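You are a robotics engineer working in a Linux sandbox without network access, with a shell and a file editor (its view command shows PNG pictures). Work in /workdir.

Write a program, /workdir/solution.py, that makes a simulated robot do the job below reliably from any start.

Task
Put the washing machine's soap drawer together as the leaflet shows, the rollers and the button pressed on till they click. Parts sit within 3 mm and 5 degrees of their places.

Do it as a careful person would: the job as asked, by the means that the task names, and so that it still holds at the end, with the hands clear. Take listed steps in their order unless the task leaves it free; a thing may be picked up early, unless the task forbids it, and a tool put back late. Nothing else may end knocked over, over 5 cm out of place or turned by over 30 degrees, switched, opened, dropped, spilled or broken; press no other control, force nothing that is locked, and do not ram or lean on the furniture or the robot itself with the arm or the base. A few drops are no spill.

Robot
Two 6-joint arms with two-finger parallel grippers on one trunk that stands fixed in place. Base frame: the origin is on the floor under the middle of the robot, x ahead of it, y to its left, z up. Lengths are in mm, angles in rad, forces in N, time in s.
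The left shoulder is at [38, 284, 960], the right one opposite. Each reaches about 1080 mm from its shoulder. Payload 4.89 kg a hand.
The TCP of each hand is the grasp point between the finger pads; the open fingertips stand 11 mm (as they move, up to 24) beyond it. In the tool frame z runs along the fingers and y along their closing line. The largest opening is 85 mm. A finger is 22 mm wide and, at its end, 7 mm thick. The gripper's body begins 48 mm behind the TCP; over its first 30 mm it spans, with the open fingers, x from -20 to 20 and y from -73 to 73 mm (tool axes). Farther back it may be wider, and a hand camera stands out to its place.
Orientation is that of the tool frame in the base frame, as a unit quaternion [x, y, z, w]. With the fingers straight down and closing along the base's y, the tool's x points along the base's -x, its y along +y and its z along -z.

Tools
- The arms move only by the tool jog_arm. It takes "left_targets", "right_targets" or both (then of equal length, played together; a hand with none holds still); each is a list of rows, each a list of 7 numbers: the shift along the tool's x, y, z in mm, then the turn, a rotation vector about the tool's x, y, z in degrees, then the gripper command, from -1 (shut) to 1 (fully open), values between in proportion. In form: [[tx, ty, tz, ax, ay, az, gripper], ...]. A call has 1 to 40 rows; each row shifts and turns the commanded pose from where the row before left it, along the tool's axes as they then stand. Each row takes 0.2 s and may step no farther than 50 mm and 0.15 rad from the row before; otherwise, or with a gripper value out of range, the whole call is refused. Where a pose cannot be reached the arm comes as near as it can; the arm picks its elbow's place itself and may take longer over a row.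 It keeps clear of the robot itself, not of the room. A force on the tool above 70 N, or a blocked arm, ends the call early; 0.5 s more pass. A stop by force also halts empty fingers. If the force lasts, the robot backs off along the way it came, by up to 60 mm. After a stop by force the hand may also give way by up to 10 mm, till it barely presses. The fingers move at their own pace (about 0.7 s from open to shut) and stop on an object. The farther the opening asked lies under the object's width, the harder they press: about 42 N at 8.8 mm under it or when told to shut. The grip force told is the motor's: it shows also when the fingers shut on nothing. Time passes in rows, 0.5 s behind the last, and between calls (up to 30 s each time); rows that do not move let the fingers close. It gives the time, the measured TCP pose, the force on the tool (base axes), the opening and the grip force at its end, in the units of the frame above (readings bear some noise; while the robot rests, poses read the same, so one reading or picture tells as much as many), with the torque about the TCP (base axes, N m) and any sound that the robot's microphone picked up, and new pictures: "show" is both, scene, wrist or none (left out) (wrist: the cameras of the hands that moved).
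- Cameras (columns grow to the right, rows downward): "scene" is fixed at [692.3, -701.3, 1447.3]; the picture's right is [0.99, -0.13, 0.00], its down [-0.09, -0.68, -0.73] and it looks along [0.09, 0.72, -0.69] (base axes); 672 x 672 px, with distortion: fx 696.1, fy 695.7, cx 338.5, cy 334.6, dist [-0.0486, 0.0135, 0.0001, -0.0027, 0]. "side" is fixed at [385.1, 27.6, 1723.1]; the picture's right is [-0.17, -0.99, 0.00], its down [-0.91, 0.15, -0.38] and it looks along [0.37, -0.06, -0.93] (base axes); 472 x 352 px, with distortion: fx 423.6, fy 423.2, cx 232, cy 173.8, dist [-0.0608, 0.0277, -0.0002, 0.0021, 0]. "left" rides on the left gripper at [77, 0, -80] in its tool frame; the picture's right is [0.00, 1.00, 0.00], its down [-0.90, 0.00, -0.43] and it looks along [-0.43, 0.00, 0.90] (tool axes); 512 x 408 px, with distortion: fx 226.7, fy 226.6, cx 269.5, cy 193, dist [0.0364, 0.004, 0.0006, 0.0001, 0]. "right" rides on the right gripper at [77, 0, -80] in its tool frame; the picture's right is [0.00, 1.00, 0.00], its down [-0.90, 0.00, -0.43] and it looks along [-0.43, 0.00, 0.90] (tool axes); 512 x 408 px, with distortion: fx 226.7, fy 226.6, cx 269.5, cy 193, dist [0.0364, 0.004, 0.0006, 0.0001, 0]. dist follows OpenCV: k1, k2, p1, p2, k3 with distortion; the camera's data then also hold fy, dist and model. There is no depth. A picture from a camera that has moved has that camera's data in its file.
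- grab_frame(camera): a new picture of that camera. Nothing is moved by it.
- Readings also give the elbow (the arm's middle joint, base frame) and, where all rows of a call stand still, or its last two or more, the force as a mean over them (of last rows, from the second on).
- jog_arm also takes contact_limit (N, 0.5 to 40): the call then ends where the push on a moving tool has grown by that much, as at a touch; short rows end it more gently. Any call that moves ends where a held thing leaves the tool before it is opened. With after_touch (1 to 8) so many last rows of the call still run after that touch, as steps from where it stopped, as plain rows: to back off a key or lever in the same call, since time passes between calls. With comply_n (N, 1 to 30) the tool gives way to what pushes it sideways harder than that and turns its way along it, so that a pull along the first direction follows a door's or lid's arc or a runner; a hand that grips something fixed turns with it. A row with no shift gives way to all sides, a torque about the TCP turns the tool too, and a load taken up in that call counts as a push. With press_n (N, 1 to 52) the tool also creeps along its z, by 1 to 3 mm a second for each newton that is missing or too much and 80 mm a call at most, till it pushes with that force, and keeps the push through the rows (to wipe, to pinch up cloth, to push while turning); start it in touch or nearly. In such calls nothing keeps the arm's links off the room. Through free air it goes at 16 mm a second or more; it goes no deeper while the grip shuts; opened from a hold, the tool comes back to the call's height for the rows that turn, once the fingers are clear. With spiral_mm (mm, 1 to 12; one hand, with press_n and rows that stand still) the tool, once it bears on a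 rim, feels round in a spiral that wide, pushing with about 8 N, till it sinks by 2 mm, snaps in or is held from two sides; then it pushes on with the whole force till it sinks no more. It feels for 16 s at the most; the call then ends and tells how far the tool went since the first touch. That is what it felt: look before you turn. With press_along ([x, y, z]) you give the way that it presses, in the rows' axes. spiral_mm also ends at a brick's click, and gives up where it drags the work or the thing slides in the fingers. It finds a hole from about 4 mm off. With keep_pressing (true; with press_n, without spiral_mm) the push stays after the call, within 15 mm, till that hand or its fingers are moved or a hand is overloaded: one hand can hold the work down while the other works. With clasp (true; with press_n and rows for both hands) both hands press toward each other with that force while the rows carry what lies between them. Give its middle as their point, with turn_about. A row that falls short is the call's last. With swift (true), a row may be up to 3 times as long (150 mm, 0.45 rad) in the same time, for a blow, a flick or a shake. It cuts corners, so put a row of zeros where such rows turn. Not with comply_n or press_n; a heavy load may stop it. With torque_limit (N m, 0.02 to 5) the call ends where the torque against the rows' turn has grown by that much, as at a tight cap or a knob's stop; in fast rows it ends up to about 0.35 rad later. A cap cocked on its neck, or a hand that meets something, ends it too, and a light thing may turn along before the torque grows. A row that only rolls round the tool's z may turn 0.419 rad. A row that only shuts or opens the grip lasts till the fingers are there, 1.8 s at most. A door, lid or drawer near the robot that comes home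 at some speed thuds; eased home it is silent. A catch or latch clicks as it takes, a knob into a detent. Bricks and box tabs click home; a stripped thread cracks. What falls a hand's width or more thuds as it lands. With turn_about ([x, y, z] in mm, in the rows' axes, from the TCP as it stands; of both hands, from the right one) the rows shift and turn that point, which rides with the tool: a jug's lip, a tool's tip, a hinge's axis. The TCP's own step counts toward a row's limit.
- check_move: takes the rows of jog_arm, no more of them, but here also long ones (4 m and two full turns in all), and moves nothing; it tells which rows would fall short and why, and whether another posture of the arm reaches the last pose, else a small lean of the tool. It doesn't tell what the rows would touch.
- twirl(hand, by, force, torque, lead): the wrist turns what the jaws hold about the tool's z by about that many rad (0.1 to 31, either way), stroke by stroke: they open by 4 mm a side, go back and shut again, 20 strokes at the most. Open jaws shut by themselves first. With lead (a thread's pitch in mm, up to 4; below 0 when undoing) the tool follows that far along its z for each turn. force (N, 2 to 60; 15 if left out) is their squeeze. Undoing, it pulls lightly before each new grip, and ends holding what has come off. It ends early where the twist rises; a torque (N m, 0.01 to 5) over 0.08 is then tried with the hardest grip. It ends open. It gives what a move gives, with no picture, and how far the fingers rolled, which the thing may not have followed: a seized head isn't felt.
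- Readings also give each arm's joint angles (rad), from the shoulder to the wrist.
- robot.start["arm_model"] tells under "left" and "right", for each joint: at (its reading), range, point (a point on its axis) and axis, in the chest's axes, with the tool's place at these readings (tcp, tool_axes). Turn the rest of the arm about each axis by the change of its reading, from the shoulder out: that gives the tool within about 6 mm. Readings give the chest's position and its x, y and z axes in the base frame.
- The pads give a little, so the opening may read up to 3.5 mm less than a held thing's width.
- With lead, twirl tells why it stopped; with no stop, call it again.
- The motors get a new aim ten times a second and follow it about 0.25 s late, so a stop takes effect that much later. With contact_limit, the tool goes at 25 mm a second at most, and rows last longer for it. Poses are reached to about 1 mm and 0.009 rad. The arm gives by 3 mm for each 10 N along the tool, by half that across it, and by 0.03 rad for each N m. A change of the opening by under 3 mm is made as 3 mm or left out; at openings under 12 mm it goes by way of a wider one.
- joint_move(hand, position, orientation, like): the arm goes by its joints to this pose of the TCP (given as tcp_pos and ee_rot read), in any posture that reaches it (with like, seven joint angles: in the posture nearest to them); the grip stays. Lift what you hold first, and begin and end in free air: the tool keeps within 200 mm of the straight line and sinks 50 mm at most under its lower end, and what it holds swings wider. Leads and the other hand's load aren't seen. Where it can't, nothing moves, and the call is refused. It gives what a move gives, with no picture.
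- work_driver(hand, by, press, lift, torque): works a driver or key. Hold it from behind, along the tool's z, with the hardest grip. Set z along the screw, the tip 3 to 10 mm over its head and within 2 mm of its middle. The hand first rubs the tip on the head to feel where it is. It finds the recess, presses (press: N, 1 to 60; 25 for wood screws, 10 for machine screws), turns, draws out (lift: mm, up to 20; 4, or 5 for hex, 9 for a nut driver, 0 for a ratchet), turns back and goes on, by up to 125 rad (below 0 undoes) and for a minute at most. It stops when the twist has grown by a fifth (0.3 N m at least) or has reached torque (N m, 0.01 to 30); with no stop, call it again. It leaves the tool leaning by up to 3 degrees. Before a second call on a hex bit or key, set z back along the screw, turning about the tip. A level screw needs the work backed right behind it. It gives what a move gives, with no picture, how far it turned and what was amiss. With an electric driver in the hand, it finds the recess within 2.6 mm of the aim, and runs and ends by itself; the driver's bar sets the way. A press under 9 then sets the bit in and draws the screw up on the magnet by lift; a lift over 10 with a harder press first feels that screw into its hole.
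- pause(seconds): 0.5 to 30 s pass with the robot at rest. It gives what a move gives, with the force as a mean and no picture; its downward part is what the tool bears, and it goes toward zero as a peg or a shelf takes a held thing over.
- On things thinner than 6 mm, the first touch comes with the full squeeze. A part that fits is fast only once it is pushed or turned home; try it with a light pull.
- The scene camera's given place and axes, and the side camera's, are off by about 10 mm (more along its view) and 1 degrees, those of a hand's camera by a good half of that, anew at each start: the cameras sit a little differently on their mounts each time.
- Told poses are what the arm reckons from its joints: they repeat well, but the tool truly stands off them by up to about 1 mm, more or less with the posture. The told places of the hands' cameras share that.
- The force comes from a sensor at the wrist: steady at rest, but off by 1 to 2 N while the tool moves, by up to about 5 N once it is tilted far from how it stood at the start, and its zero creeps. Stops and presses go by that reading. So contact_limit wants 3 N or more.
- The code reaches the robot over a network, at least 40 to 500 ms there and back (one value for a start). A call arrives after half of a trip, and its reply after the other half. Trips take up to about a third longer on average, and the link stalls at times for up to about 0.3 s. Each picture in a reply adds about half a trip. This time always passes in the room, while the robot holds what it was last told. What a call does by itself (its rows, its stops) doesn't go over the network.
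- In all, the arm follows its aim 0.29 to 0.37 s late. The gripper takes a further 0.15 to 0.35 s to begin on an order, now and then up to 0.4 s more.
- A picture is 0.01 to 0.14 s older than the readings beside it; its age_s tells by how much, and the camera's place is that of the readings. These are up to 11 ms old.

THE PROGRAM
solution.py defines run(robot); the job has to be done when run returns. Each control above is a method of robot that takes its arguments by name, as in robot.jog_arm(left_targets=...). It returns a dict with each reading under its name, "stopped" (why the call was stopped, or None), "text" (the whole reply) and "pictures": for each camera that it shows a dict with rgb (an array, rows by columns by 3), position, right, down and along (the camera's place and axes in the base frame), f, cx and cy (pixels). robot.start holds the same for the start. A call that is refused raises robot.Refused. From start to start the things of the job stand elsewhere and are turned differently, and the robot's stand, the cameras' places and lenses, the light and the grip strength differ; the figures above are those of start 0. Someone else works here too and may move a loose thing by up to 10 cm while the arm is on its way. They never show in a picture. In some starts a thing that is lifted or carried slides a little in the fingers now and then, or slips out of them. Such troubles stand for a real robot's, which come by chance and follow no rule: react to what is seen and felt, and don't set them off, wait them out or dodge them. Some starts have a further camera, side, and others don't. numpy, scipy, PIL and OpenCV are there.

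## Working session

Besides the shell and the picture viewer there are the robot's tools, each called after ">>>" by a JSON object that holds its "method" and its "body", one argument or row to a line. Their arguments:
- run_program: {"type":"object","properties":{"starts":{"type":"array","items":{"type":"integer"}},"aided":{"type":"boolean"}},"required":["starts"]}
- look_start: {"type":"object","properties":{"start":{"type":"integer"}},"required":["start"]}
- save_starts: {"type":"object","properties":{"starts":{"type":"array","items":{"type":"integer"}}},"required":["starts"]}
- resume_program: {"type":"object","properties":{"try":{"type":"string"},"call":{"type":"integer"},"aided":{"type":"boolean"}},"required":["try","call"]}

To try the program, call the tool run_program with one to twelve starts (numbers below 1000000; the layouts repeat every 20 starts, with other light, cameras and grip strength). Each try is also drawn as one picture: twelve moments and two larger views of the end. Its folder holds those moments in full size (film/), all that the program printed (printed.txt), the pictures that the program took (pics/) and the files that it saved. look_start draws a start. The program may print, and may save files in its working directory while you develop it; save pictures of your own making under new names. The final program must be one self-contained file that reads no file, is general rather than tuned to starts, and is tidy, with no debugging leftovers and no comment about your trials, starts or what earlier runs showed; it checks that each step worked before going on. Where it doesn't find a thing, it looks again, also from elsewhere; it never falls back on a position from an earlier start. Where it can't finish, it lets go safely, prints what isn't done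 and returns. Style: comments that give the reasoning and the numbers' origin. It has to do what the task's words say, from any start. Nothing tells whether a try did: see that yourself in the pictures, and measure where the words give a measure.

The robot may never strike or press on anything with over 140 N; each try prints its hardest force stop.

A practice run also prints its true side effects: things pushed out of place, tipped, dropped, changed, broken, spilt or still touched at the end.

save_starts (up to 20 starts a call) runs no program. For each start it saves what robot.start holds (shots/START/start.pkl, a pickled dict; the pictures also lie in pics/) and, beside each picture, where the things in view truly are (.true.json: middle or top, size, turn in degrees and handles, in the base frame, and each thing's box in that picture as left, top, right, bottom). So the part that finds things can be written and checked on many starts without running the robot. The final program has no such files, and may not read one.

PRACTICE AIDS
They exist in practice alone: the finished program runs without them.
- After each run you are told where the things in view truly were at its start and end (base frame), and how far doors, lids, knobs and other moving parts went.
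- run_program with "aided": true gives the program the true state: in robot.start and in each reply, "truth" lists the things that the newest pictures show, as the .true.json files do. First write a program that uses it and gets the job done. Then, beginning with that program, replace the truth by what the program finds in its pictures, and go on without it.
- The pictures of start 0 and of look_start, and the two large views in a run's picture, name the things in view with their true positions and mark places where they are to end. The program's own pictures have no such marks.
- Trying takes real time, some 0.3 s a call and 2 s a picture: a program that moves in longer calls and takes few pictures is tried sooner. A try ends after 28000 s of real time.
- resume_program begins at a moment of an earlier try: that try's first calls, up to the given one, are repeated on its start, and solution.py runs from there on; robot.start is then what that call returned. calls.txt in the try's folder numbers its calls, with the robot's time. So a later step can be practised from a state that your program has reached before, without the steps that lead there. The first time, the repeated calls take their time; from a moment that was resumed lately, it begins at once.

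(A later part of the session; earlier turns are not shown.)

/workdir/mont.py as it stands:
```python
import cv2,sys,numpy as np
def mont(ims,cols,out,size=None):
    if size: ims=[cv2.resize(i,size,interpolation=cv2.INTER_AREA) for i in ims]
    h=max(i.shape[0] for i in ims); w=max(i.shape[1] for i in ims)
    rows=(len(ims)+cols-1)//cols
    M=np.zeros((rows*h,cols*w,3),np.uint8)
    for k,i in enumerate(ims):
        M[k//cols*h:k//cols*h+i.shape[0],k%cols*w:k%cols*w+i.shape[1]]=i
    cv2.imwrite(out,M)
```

>>> {"method": "run_program", "body": {
  "starts": [12],
  "aided": true
}}

```text
start 12: the program ran to its end; ended at 195 s after 68 calls; force stops 0; side effects: none; picture: runs/004_start12/film.png
truly, at the start (base frame, mm): soap drawer shell middle [729.0, 17.0, 765.0], turned -91.0 degrees; blue softener insert middle [814.0, 219.0, 766.0], turned -86.0 degrees; white siphon tube middle [656.0, 208.0, 774.0], turned -86.0 degrees; blue softener cover middle [726.0, 213.0, 750.0], turned -86.0 degrees; pink bleach insert middle [807.0, 309.0, 766.0], turned -86.0 degrees; white siphon tube middle [650.0, 298.0, 774.0], turned -86.0 degrees; pink bleach cover middle [731.0, 322.0, 750.0], turned -4.0 degrees; blue liquid flap middle [759.0, -283.0, 772.0], turned -82.0 degrees; grey prewash comb middle [746.0, -184.0, 772.0], turned -82.0 degrees; white front panel middle [821.0, -225.0, 778.0], turned -82.0 degrees; black guide roller middle [685.0, -182.0, 751.0], turned -82.0 degrees; black guide roller middle [701.0, -301.0, 751.0], turned -82.0 degrees; orange release button middle [693.0, -242.0, 752.0], turned -82.0 degrees; panel tray middle [753.0, -234.0, 749.0], turned -82.0 degrees; cup tray middle [737.0, 259.0,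 746.0], turned -86.0 degrees
truly, at the end (base frame, mm): soap drawer shell middle [729.0, 17.0, 765.0], turned -91.0 degrees; blue softener insert middle [814.0, 219.0, 766.0], turned -86.0 degrees; white siphon tube middle [656.0, 208.0, 774.0], turned -86.0 degrees; blue softener cover middle [726.0, 213.0, 750.0], turned -86.0 degrees; pink bleach insert middle [807.0, 309.0, 766.0], turned -86.0 degrees; white siphon tube middle [650.0, 298.0, 774.0], turned -86.0 degrees; pink bleach cover middle [731.0, 322.0, 750.0], turned -4.0 degrees; blue liquid flap middle [759.0, -283.0, 772.0], turned -82.0 degrees; grey prewash comb middle [746.0, -184.0, 772.0], turned -82.0 degrees; white front panel middle [821.0, -225.0, 778.0], turned -82.0 degrees; black guide roller middle [685.0, -182.0, 751.0], turned -82.0 degrees; black guide roller middle [701.0, -301.0, 751.0], turned -82.0 degrees; orange release button middle [693.0, -242.0, 752.0], turned -82.0 degrees; panel tray middle [753.0, -234.0, 749.0], turned -82.0 degrees; soap drawer leaflet middle [1061.0, 13.0, 873.0], turned -96.0 degrees; cup tray middle [737.0, 259.0, 746.0], turned -86.0 degrees
] 85.0
right go [763.  -24.9 880. ] err [-0.3 -0.6  0.4] [ 0.19 -0.04  0.23] F [1.3, -0.4, 0.2] 85.0
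right go [763.   58.9 880. ] err [-1.   0.7 -0.7] [-0.08 -0.15 -0.21] F [-1.4, 0.5, -0.3] 85.0
right go [ 782. -184.  845.] err [-0.5 -0.7 -0.1] [-0.23 -0.11  0.  ] F [0.3, 0.5, -0.4] 85.0
right go [ 754.8 -184.   845. ] err [-0.2  0.4  0.2] [0.16 0.04 0.2 ] F [0.6, -0.9, -0.7] 85.0
right go [ 755.3 -195.   845. ] err [ 0.8  0.2 -0.2] [ 0.36  0.12 -0.21] F [-0.5, 0.3, -0.3] 85.0
right go [ 746.  -203.8  845. ] err [ 0.1 -0.2  0.5] [-0.24  0.13  0.03] F [-0.3, 0.5, -0.7] 85.0
right go [ 795. -283.  845.] err [-0.6 -0.2  0.1] [-0.34 -0.11  0.11] F [0.0, 0.7, -0.6] 85.0
right go [ 767.8 -283.   845. ] err [ 0.5 -0.1 -0.6] [ 0.45  0.04 -0.1 ] F [0.5, -1.0, -1.2] 85.0
right go [ 768.3 -294.   845. ] err [-0.2 -0.6  1.1] [ 0.01 -0.09 -0.15] F [-0.8, 0.2, -0.7] 85.0
right go [ 759.  -302.8  845. ] err [-0.3  0.5 -0.6] [0.17 0.38 0.06] F [-0.5, 1.3, 0.3] 85.0
right go [ 723.6 -242.   845. ] err [ 0.2 -0.5  0.2] [ 0.34  0.   -0.34] F [-0.2, 0.2, -0.3] 85.0
right go [ 685. -242.  845.] err [ 0.6 -0.1 -0.2] [-0.17  0.15  0.27] F [0.8, -0.7, 0.2] 85.0
right go [ 693.3 -242.3  845. ] err [ 0.   0.2 -0.3] [-0.22 -0.11  0.04] F [-0.6, 0.3, -0.6] 85.0
right go [ 693.  -250.3  845. ] err [-0.7  0.3  0.3] [ 0.   -0.11  0.  ] F [-1.0, 0.8, -0.3] 85.0
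right go [ 858.6 -225.   845. ] err [-0.1  0.2  0. ] [-0.23  0.11  0.23] F [0.0, 1.0, 0.0] 85.0
right go [ 834.8 -225.   845. ] err [-0.2 -0.5 -0.3] [ 0.09 -0.29 -0.14] F [1.0, -1.3, -0.7] 85.0
right go [ 833.  -239.3  845. ] err [ 0.1 -0.4  0.3] [ 0.01 -0.09 -0.15] F [-0.6, 0.8, -0.4] 85.0
right go [ 821.  -248.3  845. ] err [0.3 0.4 0.1] [ 0.4   0.13 -0.05] F [-0.6, 0.8, 0.0] 85.0
right go [ 821. -348.  845.] err [ 0.3 -0.2  0. ] [-0.24 -0.08 -0.16] F [-0.1, 0.0, -0.1] 85.0
right go [ 788.1 -332.6  845. ] err [-0.5  0.   0.1] [-0.08  0.22 -0.13] F [0.8, 0.0, -0.7] 85.0
right go [ 842.5 -342.2  845. ] err [-0.1 -0.5 -0.4] [0.23 0.4  0.1 ] F [-0.3, 0.0, -0.4] 85.0
right go [ 864. -305.  845.] err [ 0.7  0.  -0.1] [0.34 0.   0.34] F [-0.1, 0.1, -0.5] 85.0
right go [ 864. -145.  845.] err [-0.4  0.2  0.9] [-0.23 -0.34  0.  ] F [0.2, 0.4, -0.2] 85.0
right go [ 821. -102.  845.] err [-0.6  0.1 -0.6] [-0.24 -0.08 -0.16] F [0.2, -0.5, -0.9] 85.0
right go [ 788.1 -117.4  845. ] err [0.6 0.4 0.7] [-0.07  0.15 -0.23] F [-0.1, -0.2, -0.6] 85.0
right go [ 778.7 -217.5  845. ] err [-1.1 -0.3  0.2] [-0.1   0.12  0.33] F [0.0, 0.3, -0.8] 85.0
```

```bash
cd /workdir; python3 -c "
from mont import *
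import pickle
P=pickle.load(open('runs/004_start12/P.pkl','rb'))
print([(i,p['hand'][0],p['tag'][:9]) for i,p in enumerate(P)])
f=lambda i:cv2.putText(np.ascontiguousarray(P[i]['rgb'][::-1,::-1,::-1]),str(i),(5,25),0,0.8,(0,255,255),2)
mont([f(i) for i in (0,3,9,10,14,15,16,17,21,22,24,25,27,29,30,32)],4,'v/a.png');mont([f(i) for i in (42,43,44,45,46,47,48,51,53,55,58,59,60,63,64,65)],4,'v/b.png')
"
```

```text
[(0, 'l', 'shell'), (1, 'l', 'shell'), (2, 'l', 'shell'), (3, 'l', 'shell'), (4, 'l', 'shell'), (5, 'l', 'shell'), (6, 'l', 'shell'), (7, 'l', 'shell'), (8, 'l', 'shell'), (9, 'l', 'shell'), (10, 'l', 'shell'), (11, 'l', 'shell'), (12, 'l', 'shell'), (13, 'l', 'shell'), (14, 'l', 'shellnear'), (15, 'l', 'shellnear'), (16, 'l', 'shellnear'), (17, 'l', 'shellnear'), (18, 'l', 'shellnear'), (19, 'l', 'shellnear'), (20, 'l', 'shellnear'), (21, 'l', 'shellnear'), (22, 'l', 'shellnear'), (23, 'l', 'shellnear'), (24, 'l', 'blue soft'), (25, 'l', 'blue soft'), (26, 'l', 'blue soft'), (27, 'l', 'blue soft'), (28, 'l', 'blue soft'), (29, 'l', 'blue soft'), (30, 'l', 'white sip'), (31, 'l', 'white sip'), (32, 'l', 'white sip'), (33, 'r', 'shell'), (34, 'r', 'shell'), (35, 'r', 'shell'), (36, 'r', 'shell'), (37, 'r', 'shell'), (38, 'r', 'shell'), (39, 'r', 'shell'), (40, 'r', 'shell'), (41, 'r', 'shell'), (42, 'r', 'grey prew'), (43, 'r', 'grey prew'), (44, 'r', 'grey prew'), (45, 'r', 'grey prew'), (46, 'r', 'blue liqu'), (47, 'r', 'blue liqu'), (48, 'r', 'blue liqu'), (49, 'r', 'blue liqu'), (50, 'r', 'orange re'), (51, 'r', 'orange re'), (52, 'r', 'orange re'), (53, 'r', 'orange re'), (54, 'r', 'white fro'), (55, 'r', 'white fro'), (56, 'r', 'white fro'), (57, 'r', 'white fro'), (58, 'r', 'panelend'), (59, 'r', 'panelend'), (60, 'r', 'panelend'), (61, 'r', 'panelend'), (62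, 'r', 'panelend'), (63, 'r', 'panelend'), (64, 'r', 'panelend'), (65, 'r', 'panelend')]
```

View /workdir/v/a.png

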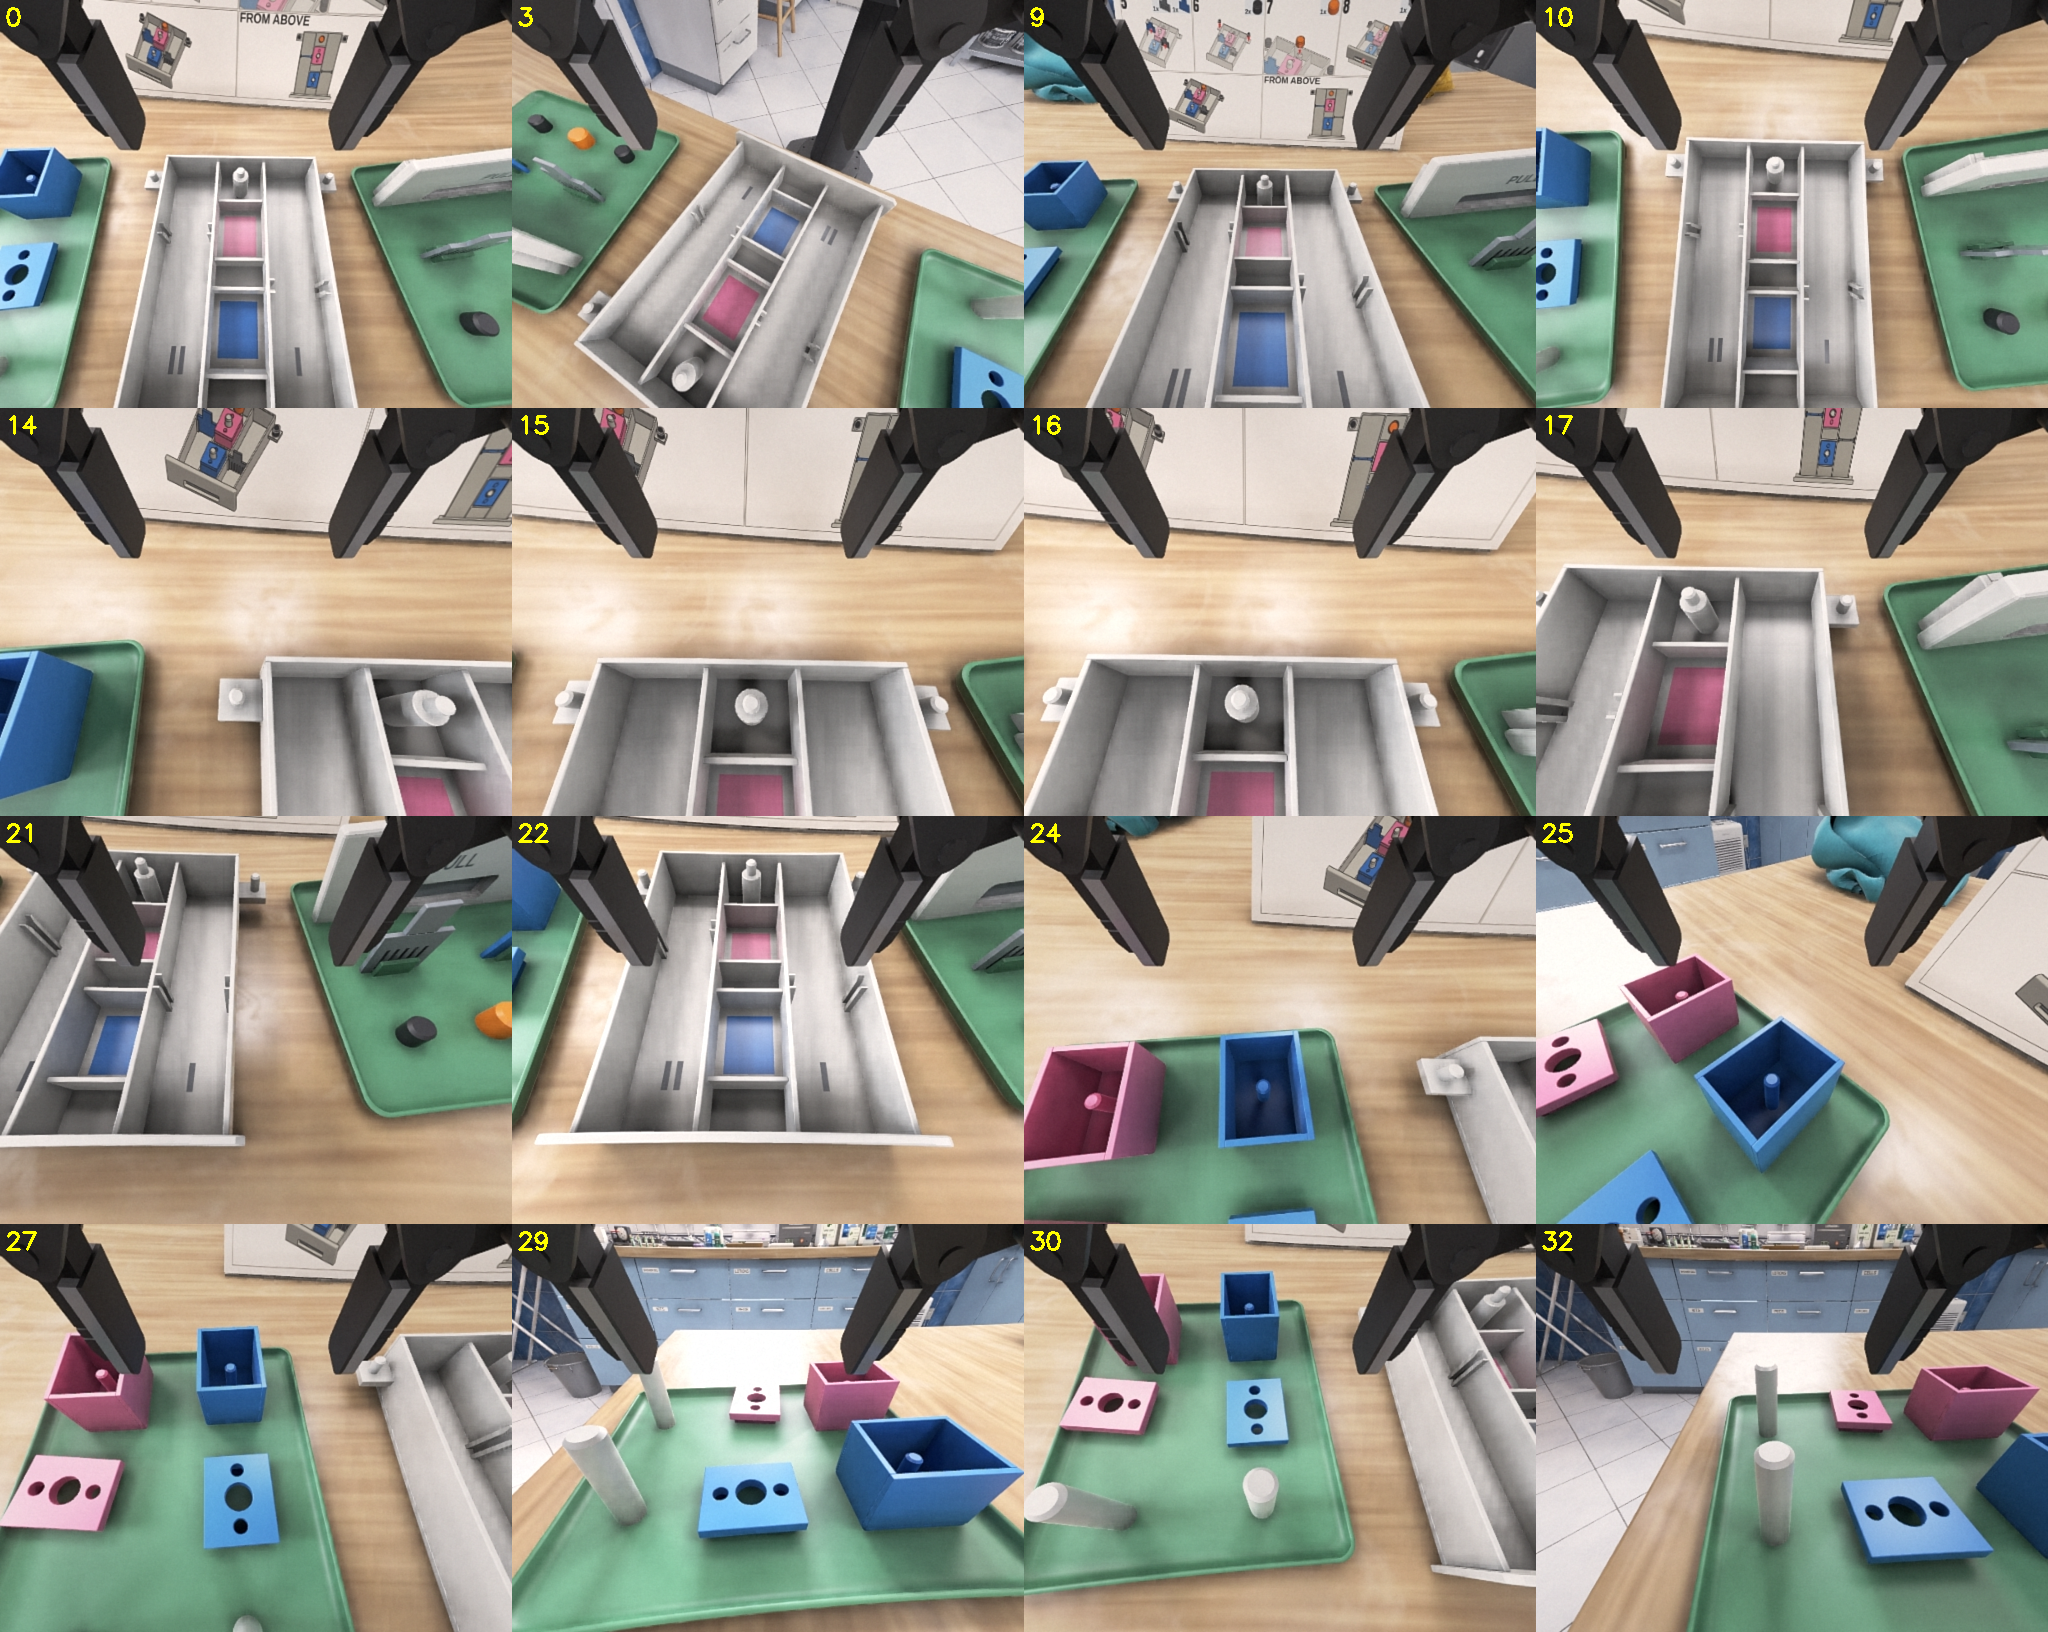

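View /workdir/v/b.png

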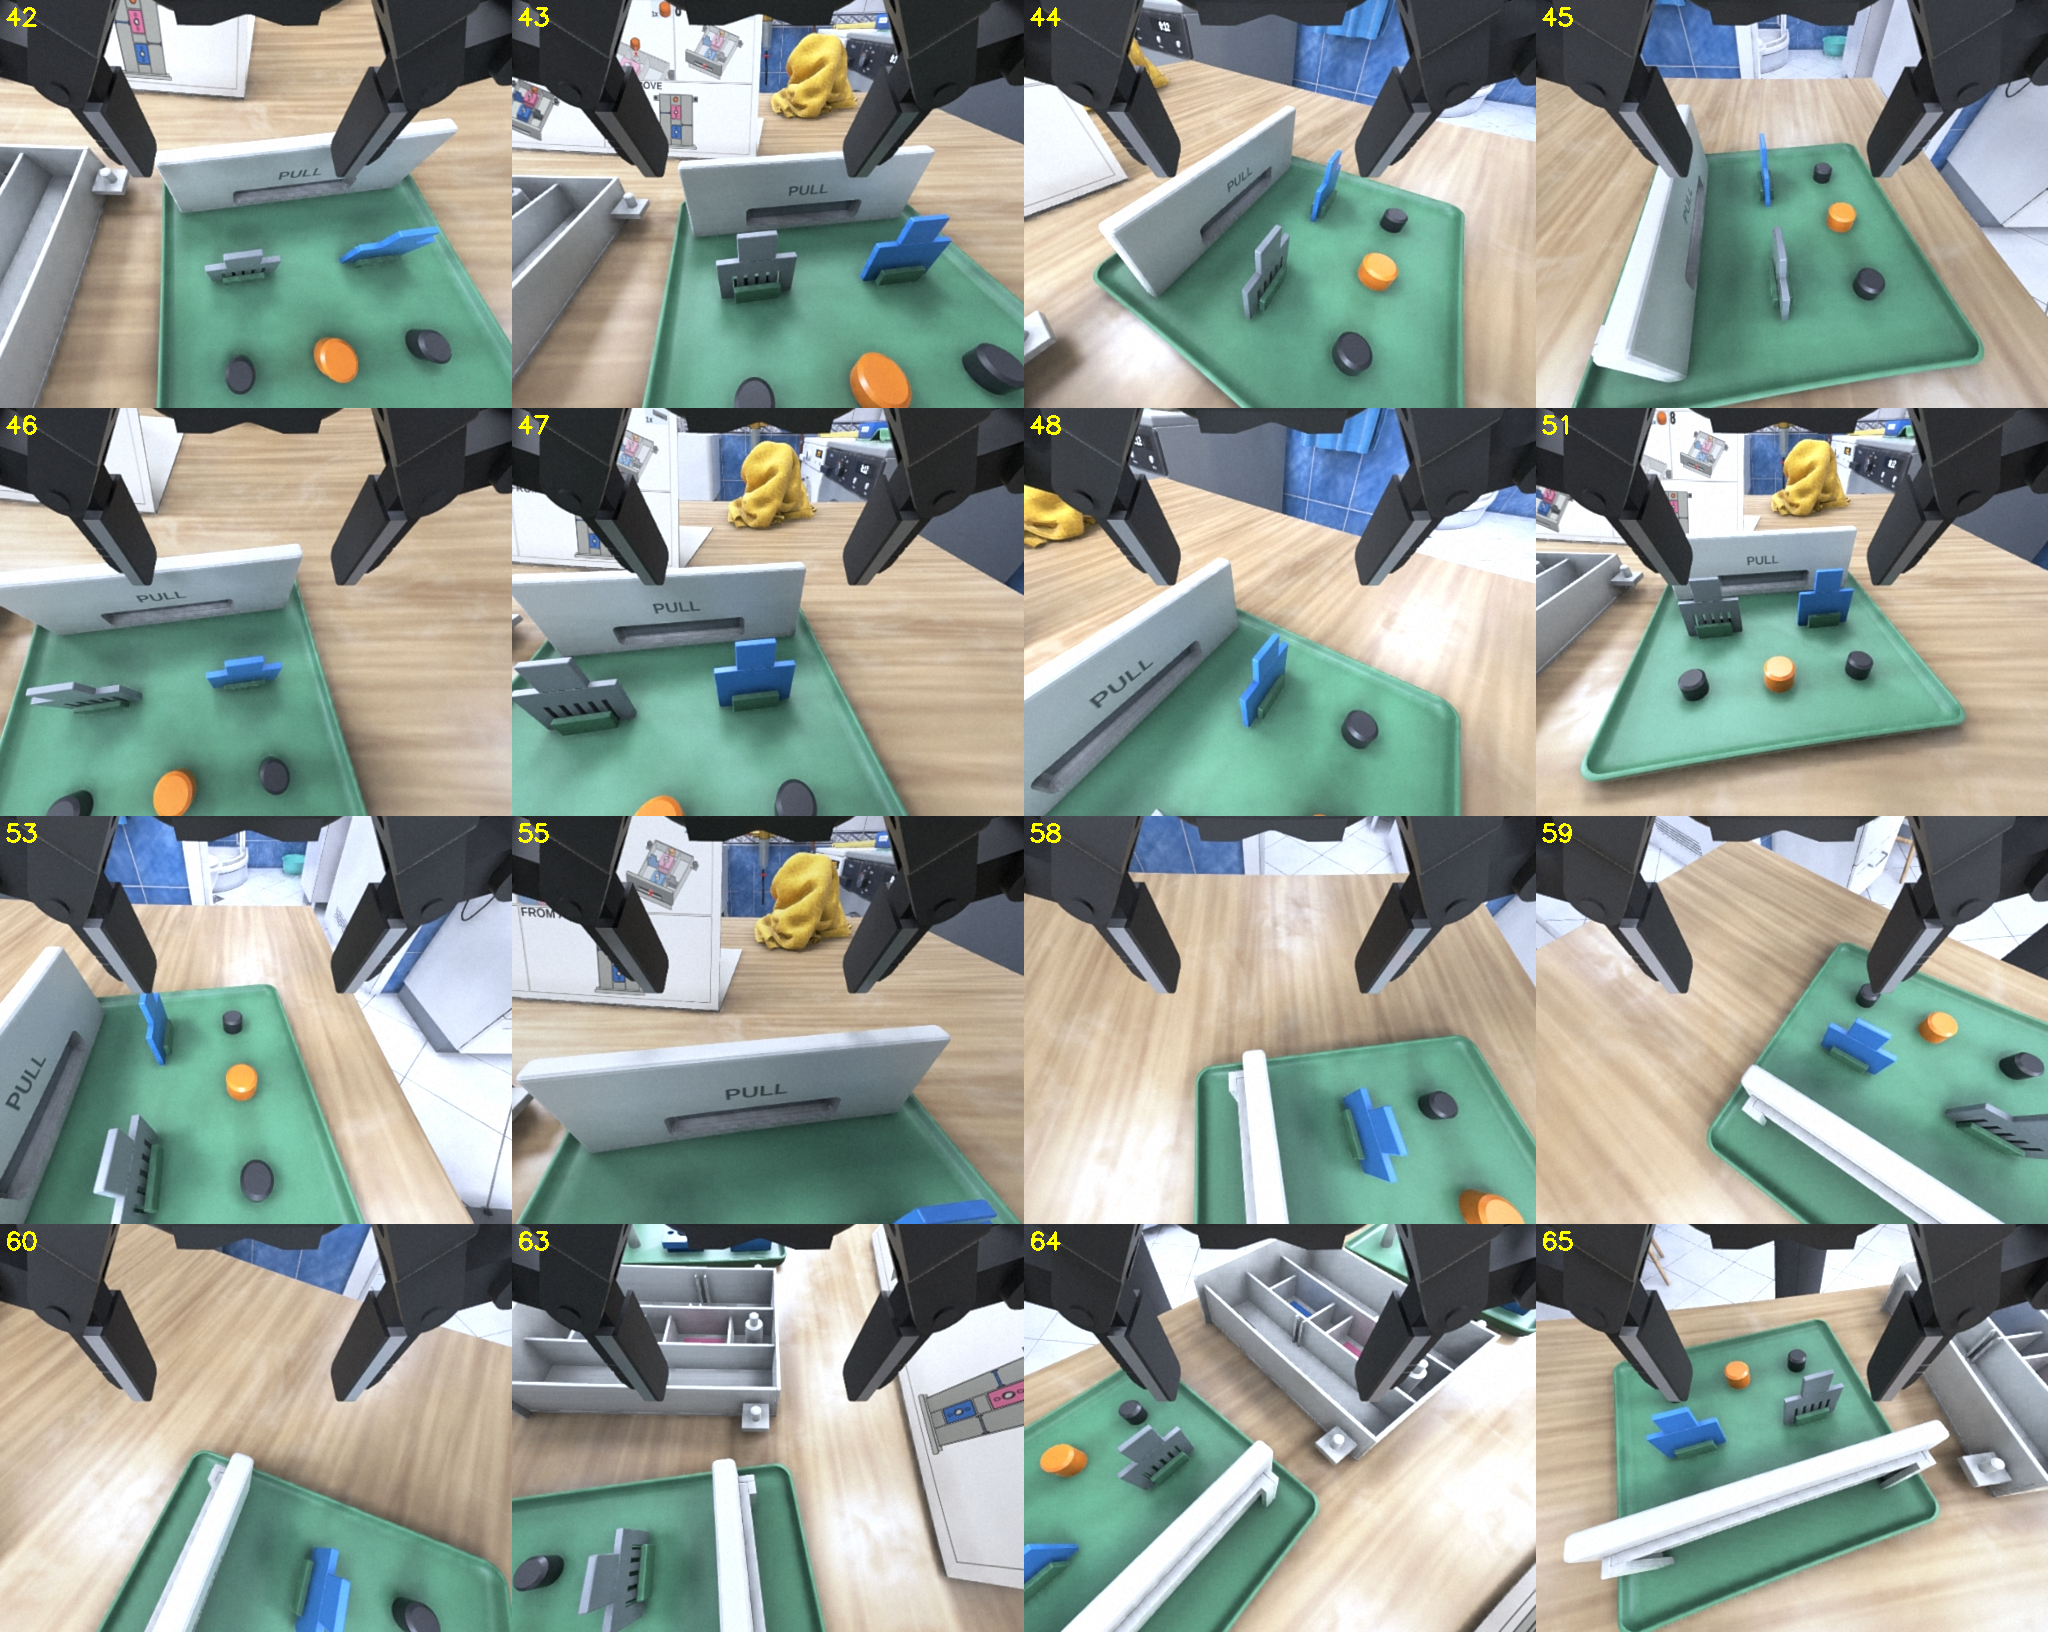

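```bash
cd /workdir; python3 -c "
import pickle,numpy as np
np.set_printoptions(precision=3,suppress=True,linewidth=200)
from scipy.spatial.transform import Rotation as Rot
P=pickle.load(open('runs/004_start12/P.pkl','rb'))
for h in ('left','right'):
    A=np.array([np.r_[p['R'].T@(p['position']-p['tcp']),np.degrees(Rot.from_matrix(p['R'].T@np.c_[p['right'],p['down'],p['along']]).as_rotvec())] for p in P if p['hand']==h])
    print(h,A.mean(0),A.std(0)); print(A[:5])
for i in range(8):
    s=pickle.load(open(f'shots/{i}/start.pkl','rb'))
    o=[]
    for h in ('left','right'):
        p=s['pictures'][h];R=Rot.from_quat(s[h+'_ee_rot']).as_matrix()
        o+=[R.T@(p['position']-s[h+'_tcp_pos']),R.T@p['along']]
    print(i,*o)
"
```

```text
left [ 77.113   0.411 -81.352 -20.013 -19.931  88.435] [0.139 0.209 0.146 0.092 0.082 0.043]
[[ 77.3     0.045 -81.2   -19.98  -19.865  88.383]
 [ 77.005   0.72  -81.361 -19.942 -19.927  88.463]
 [ 77.34    0.405 -81.1   -19.875 -19.989  88.451]
 [ 77.408   0.886 -81.327 -19.887 -20.203  88.351]
 [ 76.924   0.266 -81.198 -19.801 -19.921  88.374]]
right [ 77.508  -0.002 -79.125 -19.975 -19.946  88.431] [0.158 0.139 0.147 0.086 0.079 0.054]
[[ 77.258  -0.27  -78.846 -20.077 -19.849  88.395]
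 [ 77.535   0.035 -79.17  -20.09  -19.919  88.417]
 [ 77.28   -0.074 -79.018 -20.127 -20.008  88.415]
 [ 77.467  -0.111 -79.011 -19.944 -19.939  88.383]
 [ 77.584   0.058 -79.2   -19.831 -20.026  88.399]]
0 [ 77.401   0.283 -81.301] [-0.43   0.002  0.903] [ 77.5    -0.055 -79.2  ] [-0.43   0.001  0.903]
1 [ 77.038   0.6   -81.154] [-0.431 -0.001  0.902] [ 77.3    -0.055 -79.4  ] [-0.431  0.     0.902]
2 [ 77.1     0.337 -81.401] [-0.431  0.     0.903] [ 77.2  -0.2 -79.2] [-0.431 -0.001  0.902]
3 [ 77.038   0.446 -81.354] [-0.43  -0.001  0.903] [ 77.6   0.  -78.9] [-0.431 -0.001  0.902]
4 [ 77.    0.5 -81.6] [-0.429 -0.     0.903] [ 77.257  -0.254 -78.746] [-0.43   0.002  0.903]
5 [ 77.001   0.546 -81.4  ] [-0.43  -0.001  0.903] [ 77.5    -0.158 -79.2  ] [-0.43  -0.001  0.903]
6 [ 76.2     0.148 -79.2  ] [-0.432  0.     0.902] [ 77.3   0.  -79.1] [-0.432  0.     0.902]
7 [ 76.999   0.492 -81.201] [-0.431  0.     0.903] [ 77.301  -0.445 -79.1  ] [-0.431 -0.     0.903]
```

```bash
cd /workdir; cat > ba.py <<'E'
import pickle,numpy as np,cv2,sys,itertools
from scipy.spatial.transform import Rotation as Rot
from scipy.optimize import least_squares
np.set_printoptions(precision=3,suppress=True,linewidth=200)
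def K(p): return np.array([[p['f'],0,p['cx']],[0,p['fy'],p['cy']],[0,0,1.]])
def camR(p):
    u,_,v=np.linalg.svd(np.c_[p['right'],p['down'],p['along']]); return u@v
def feats(p):
    g=cv2.cvtColor(p['rgb'],cv2.COLOR_RGB2GRAY)
    m=(cv2.erode((cv2.GaussianBlur(g,(0,0),3)>60).astype(np.uint8),np.ones((9,9))));m[:200]=1
    k,d=cv2.SIFT_create(1500,contrastThreshold=0.012,enable_precise_upscale=True).detectAndCompute(g,m)
    xy=np.array([a.pt for a in k]); n=cv2.undistortPointsIter(xy[:,None],K(p),np.array(p['dist']),None,None,(3,20,1e-9))[:,0]
    d=np.sqrt(d/d.sum(1,keepdims=True))
    return np.c_[n,np.ones(len(n))],d,np.array([a.size for a in k]),xy
def matches(P,F):
    M=[]
    for i,j in itertools.combinations(range(len(P)),2):
        if np.linalg.norm(P[i]['position']-P[j]['position'])<25: continue
        S=F[i][1]@F[j][1].T
        b=S.argmax(1); s=np.sort(S,1)[:,-2:]; d=np.sqrt(np.maximum(2-2*s,0))
        ok=(d[:,1]<0.75*d[:,0])&(S.argmax(0)[b]==np.arange(len(b)))
        for a in np.nonzero(ok)[0]:
            if np.linalg.norm(F[i][3][a]-F[j][3][b[a]])>4 and F[i][2][a]<8: M.append((i,j,*F[i][0][a],*F[j][0][b[a]]))
    return np.array(M)
def poses(P,x,per=None):
    Rs=np.array([camR(p) for p in P]); ts=np.array([p['position'] for p in P]); h=np.array([p['hand']=='right' for p in P]).astype(int)
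    d=x.reshape(2,6)[h]+(0 if per is None else per.reshape(-1,6))
    return Rs@Rot.from_rotvec(np.radians(d[:,3:])).as_matrix(), ts+np.einsum('nij,nj->ni',Rs,d[:,:3])
def epi(M,Rs,ts):
    i=M[:,0].astype(int);j=M[:,1].astype(int)
    a=np.einsum('nij,nj->ni',Rs[i],M[:,2:5]);b=np.einsum('nij,nj->ni',Rs[j],M[:,5:8]);t=ts[j]-ts[i]
    la=np.einsum('nji,nj->ni',Rs[i],np.cross(b,t)); lb=np.einsum('nji,nj->ni',Rs[j],np.cross(t,a))
    return 226.7*(a*np.cross(b,t)).sum(1)/np.sqrt((la[:,:2]**2).sum(1)+(lb[:,:2]**2).sum(1))
def solve(P,M):
    x=np.zeros(12)
    for sc,cut in ((3,15),(1,5),(0.4,2)):
        ok=np.abs(epi(M,*poses(P,x)))<cut
        x=least_squares(lambda x:np.r_[epi(M[ok],*poses(P,x)),x/np.tile([8,8,8,1,1,1],2)*0.3],x,loss='cauchy',f_scale=sc).x
    return x,ok
if __name__=='__main__':
    P=pickle.load(open(sys.argv[1],'rb'));F=[feats(p) for p in P];M=matches(P,F)
    x,ok=solve(P,M);e=epi(M[ok],*poses(P,x));print(len(M),ok.sum(),x.reshape(2,6),np.median(abs(e)))
    for sub in ([0,1,2,6,7,9,10,11,12]+list(range(33,42)),[0,1,6,9,11,33,34,37,38,40],list(range(14,33))+list(range(42,66))):
        m=np.isin(M[:,0],sub)&np.isin(M[:,1],sub)
        x2,ok2=solve(P,M[m]);print(ok2.sum(),x2.reshape(2,6))
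    M=M[ok]
    from scipy.sparse import lil_matrix
    n=len(P);J=lil_matrix((len(M)+6*n,12+6*n));J[:len(M),:12]=1
    for k in range(6): J[np.arange(len(M)),12+6*M[:,0].astype(int)+k]=1;J[np.arange(len(M)),12+6*M[:,1].astype(int)+k]=1
    J[len(M)+np.arange(6*n),12+np.arange(6*n)]=1
    r=least_squares(lambda z:np.r_[epi(M,*poses(P,z[:12],z[12:]))/0.3,z[12:]/np.tile([.5,.5,.5,.1,.1,.1],n)],np.r_[x,np.zeros(6*n)],jac_sparsity=J,loss='soft_l1',x_scale='jac',max_nfev=30)
    z=r.x;print(z[:12].reshape(2,6),np.median(abs(epi(M,*poses(P,z[:12],z[12:])))),z[12:].reshape(-1,6).std(0))
    Rs,ts=poses(P,z[:12],z[12:])
    for p,R,t in zip(P,Rs,ts): p['Rc']=R;p['tc']=t
    pickle.dump(P,open(sys.argv[2],'wb'))
E
time python3 ba.py runs/004_start12/P.pkl P12.pkl
```

```text
41298 15620 [[-1.586 -6.187 12.238 -0.288 -0.396  0.044]
 [ 1.921  5.629  5.861 -0.107 -0.349 -0.006]] 0.34107844073294213
4530 [[-1.343 -6.177 13.555 -0.224 -0.52   0.338]
 [ 1.979  5.867  7.063  0.    -0.437  0.292]]
1698 [[-1.136 -6.019 12.37  -0.223 -0.592  0.448]
 [ 1.892  6.256  5.686  0.033 -0.462  0.401]]
3839 [[-1.721 -5.83  12.295 -0.222 -0.364  0.012]
 [ 1.719  5.766  5.836 -0.113 -0.292 -0.028]]
[[-1.665 -5.9   12.431 -0.21  -0.375  0.006]
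 [ 1.706  5.947  6.007 -0.036 -0.3   -0.037]] 0.25059233791673674 [0.253 0.286 0.277 0.048 0.056 0.036]
real	0m34.358s
user	0m51.425s
sys	0m0.804s
```

```bash
cd /workdir; cat > ortho.py <<'E'
import pickle,numpy as np,cv2
from scipy.spatial.transform import Rotation as Rot
np.set_printoptions(precision=2,suppress=True,linewidth=200)
def proj(p,X):
    c=(X-p['tc'])@p['Rc'];z=c[...,2:3];n=c[...,:2]/np.maximum(z,1e-3);r2=(n**2).sum(-1,keepdims=True)
    k1,k2,p1,p2,_=p['dist'];x=n[...,:1];y=n[...,1:]
    d=n*(1+k1*r2+k2*r2*r2)+np.concatenate([2*p1*x*y+p2*(r2+2*x*x),p1*(r2+2*y*y)+2*p2*x*y],-1)
    return np.where(z>1,d*[p['f'],p['fy']]+[p['cx'],p['cy']],-1e4)
def frame(x,y,z,yaw):
    T=np.eye(4);T[:3,:3]=Rot.from_euler('z',yaw,degrees=True).as_matrix();T[:3,3]=x,y,z;return T
def ortho(Ps,T,ax,val,a,b,s=6,tick=10,mode='median'):
    "plane ax=val in the frame T; a: horizontal range, b: vertical range (top to bottom)"
    A=a[0]+np.sign(a[1]-a[0])*np.arange(int(abs(a[1]-a[0])*s))/s;B=b[0]+np.sign(b[1]-b[0])*np.arange(int(abs(b[1]-b[0])*s))/s
    AA,BB=np.meshgrid(A,B);X=np.zeros(AA.shape+(3,));o=[k for k in range(3) if k!=ax];X[...,o[0]]=AA;X[...,o[1]]=BB;X[...,ax]=val
    X=X@T[:3,:3].T+T[:3,3];st=[]
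    for p in Ps:
        uv=proj(p,X).astype(np.float32);im=cv2.remap(p['rgb'][:,:,::-1].astype(np.float32),uv[...,0],uv[...,1],cv2.INTER_CUBIC,borderValue=(np.nan,)*3);st.append(im)
    im=np.nan_to_num((np.nanmedian if mode=='median' else np.nanmean)(st,0)).clip(0,255).astype(np.uint8).copy()
    for k,v in enumerate(A):
        if abs(v/tick-round(v/tick))<0.4/s/tick:
            im[::4,k]=(0,0,255);cv2.putText(im,'%d'%round(v),(k+2,12),0,0.4,(0,255,255),1)
    for k,v in enumerate(B):
        if abs(v/tick-round(v/tick))<0.4/s/tick:
            im[k,::4]=(0,0,255);cv2.putText(im,'%d'%round(v),(2,k-2),0,0.4,(0,255,255),1)
    return im
E
python3 -W ignore -c "
from ortho import *
from mont import *
P=pickle.load(open('P12.pkl','rb'))
T=frame(729,17,740,-1)
S=[p for p in P if p['tag'].startswith('shell')]
cv2.imwrite('v/a.png',ortho(S,T,2,50,(-120,120),(110,-110),6,mode='mean'))
"
```

```text
(no output)
```

View /workdir/v/a.png

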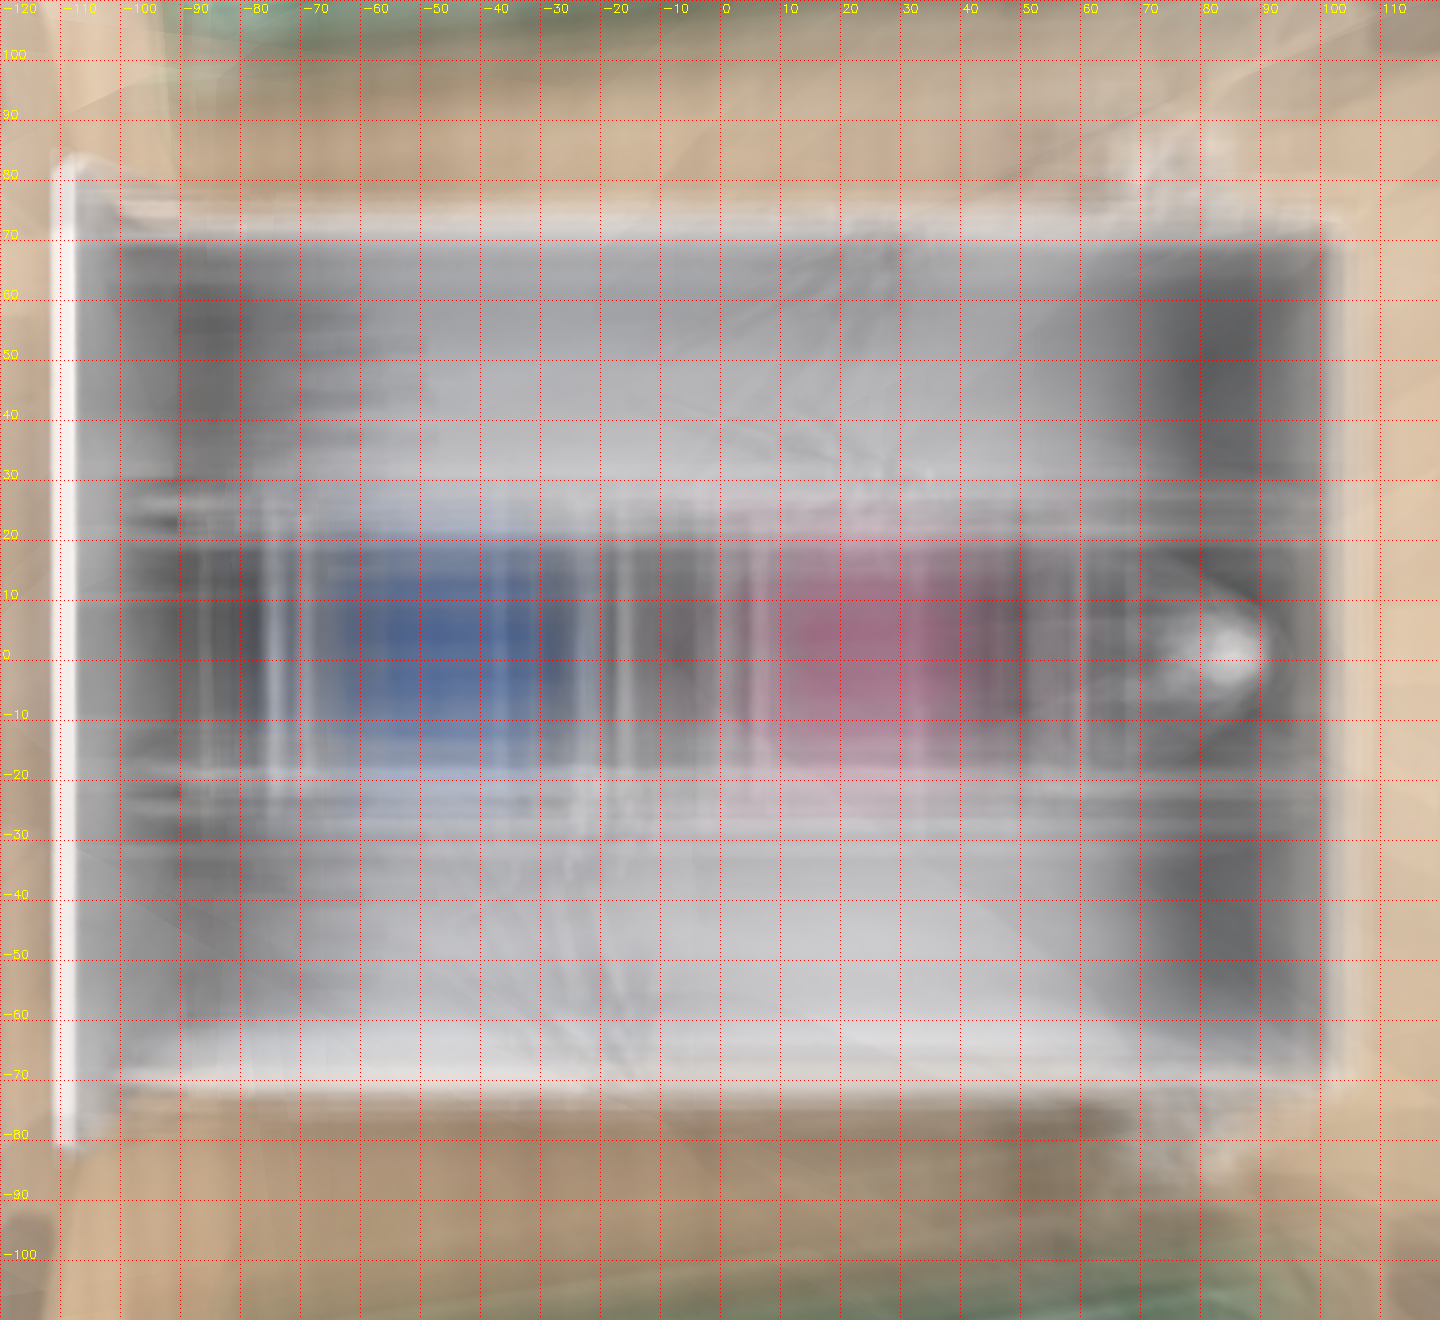

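```bash
cd /workdir; cat >> ortho.py <<'E'
def sweep(Ps,T,a,b,zs,s=4):
    "photo-consistency depth: sharpness of the mean picture for each height"
    out=[]
    for z in zs:
        g=cv2.cvtColor(ortho(Ps,T,2,z,a,b,s,tick=1e5+0.3,mode='mean'),cv2.COLOR_BGR2GRAY).astype(np.float32)
        out.append((cv2.Laplacian(cv2.GaussianBlur(g,(0,0),1.5),-1)[16:-4,16:-4]**2).mean())
    out=np.array(out);return zs[out.argmax()],(out/out.max()).round(1)
E
python3 -W ignore -c "
from ortho import *
P=pickle.load(open('P12.pkl','rb'))
T=frame(729.3,17.5,740,-1)
S=[p for p in P if p['tag'].startswith('shell')]
zs=np.arange(0,54,1.)
for n,a,b in (('side wall',(-70,0),(85,65)),('inner wall',(-70,0),(36,18)),('rear',(95,118),(65,35)),('cross',(-10,10),(18,-15)),('cross2',(55,75),(18,-15)),('pink',(25,40),(25,5)),('tab',(75,115),(110,80)),('post',(78,104),(14,-10))):
    z,o=sweep(S,T,a,b,zs);print(n,z,''.join('%x'%int(v*10) for v in o))
"
```

```text
side wall 39.0 000000000000000000000000000000000112358aa7432111111111
inner wall 34.0 1111110000011111111111111111111248a6321110001111000011
rear 40.0 0000000000000000000000000000000111112469a7422111111111
cross 26.0 1111111111111111111122357aa753321111111111111111111111
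cross2 26.0 00000000111100011111123469a742211111111111111111111111
pink 4.0 3458a9864323322233222223333222211212322344333356776786
tab 22.0 1122222222222222333469a8654444444332221111111111111111
post 36.0 00111111111111111111222222223333457aa75433344322211111
```

```bash
cd /workdir; python3 -W ignore -c "
from ortho import *
P=pickle.load(open('P12.pkl','rb'))
T=frame(729.3,17.5,740,-1)
S=[p for p in P if p['tag'].startswith('shell')]
s=6;a=(-120,120);b=(110,-110)
A={z:ortho(S,T,2,z,a,b,s,mode='median') for z in (40,34,26,22,4)}
im=A[40].copy()
def cp(z,u0,u1,v0,v1): sl=np.s_[int((110-v1)*s):int((110-v0)*s),int((u0+120)*s):int((u1+120)*s)]; im[sl]=A[z][sl]
cp(34,-106,106,-55,55);cp(26,-106,75,-20,20);cp(22,70,118,82,110);cp(22,70,118,-110,-82);cp(4,-72,-20,-20,20);cp(4,4,56,-20,20);cp(4,-90,-55,40,62);cp(4,-90,-55,-62,-40)
cv2.imwrite('v/a.png',im)
"
```

```text
bash:  1317 Killed                     python3 -W ignore -c "
from ortho import *
P=pickle.load(open('P12.pkl','rb'))
T=frame(729.3,17.5,740,-1)
S=[p for p in P if p['tag'].startswith('shell')]
s=6;a=(-120,120);b=(110,-110)
A={z:ortho(S,T,2,z,a,b,s,mode='median') for z in (40,34,26,22,4)}
im=A[40].copy()
def cp(z,u0,u1,v0,v1): sl=np.s_[int((110-v1)*s):int((110-v0)*s),int((u0+120)*s):int((u1+120)*s)]; im[sl]=A[z][sl]
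cp(34,-106,106,-55,55);cp(26,-106,75,-20,20);cp(22,70,118,82,110);cp(22,70,118,-110,-82);cp(4,-72,-20,-20,20);cp(4,4,56,-20,20);cp(4,-90,-55,40,62);cp(4,-90,-55,-62,-40)
cv2.imwrite('v/a.png',im)
"
```

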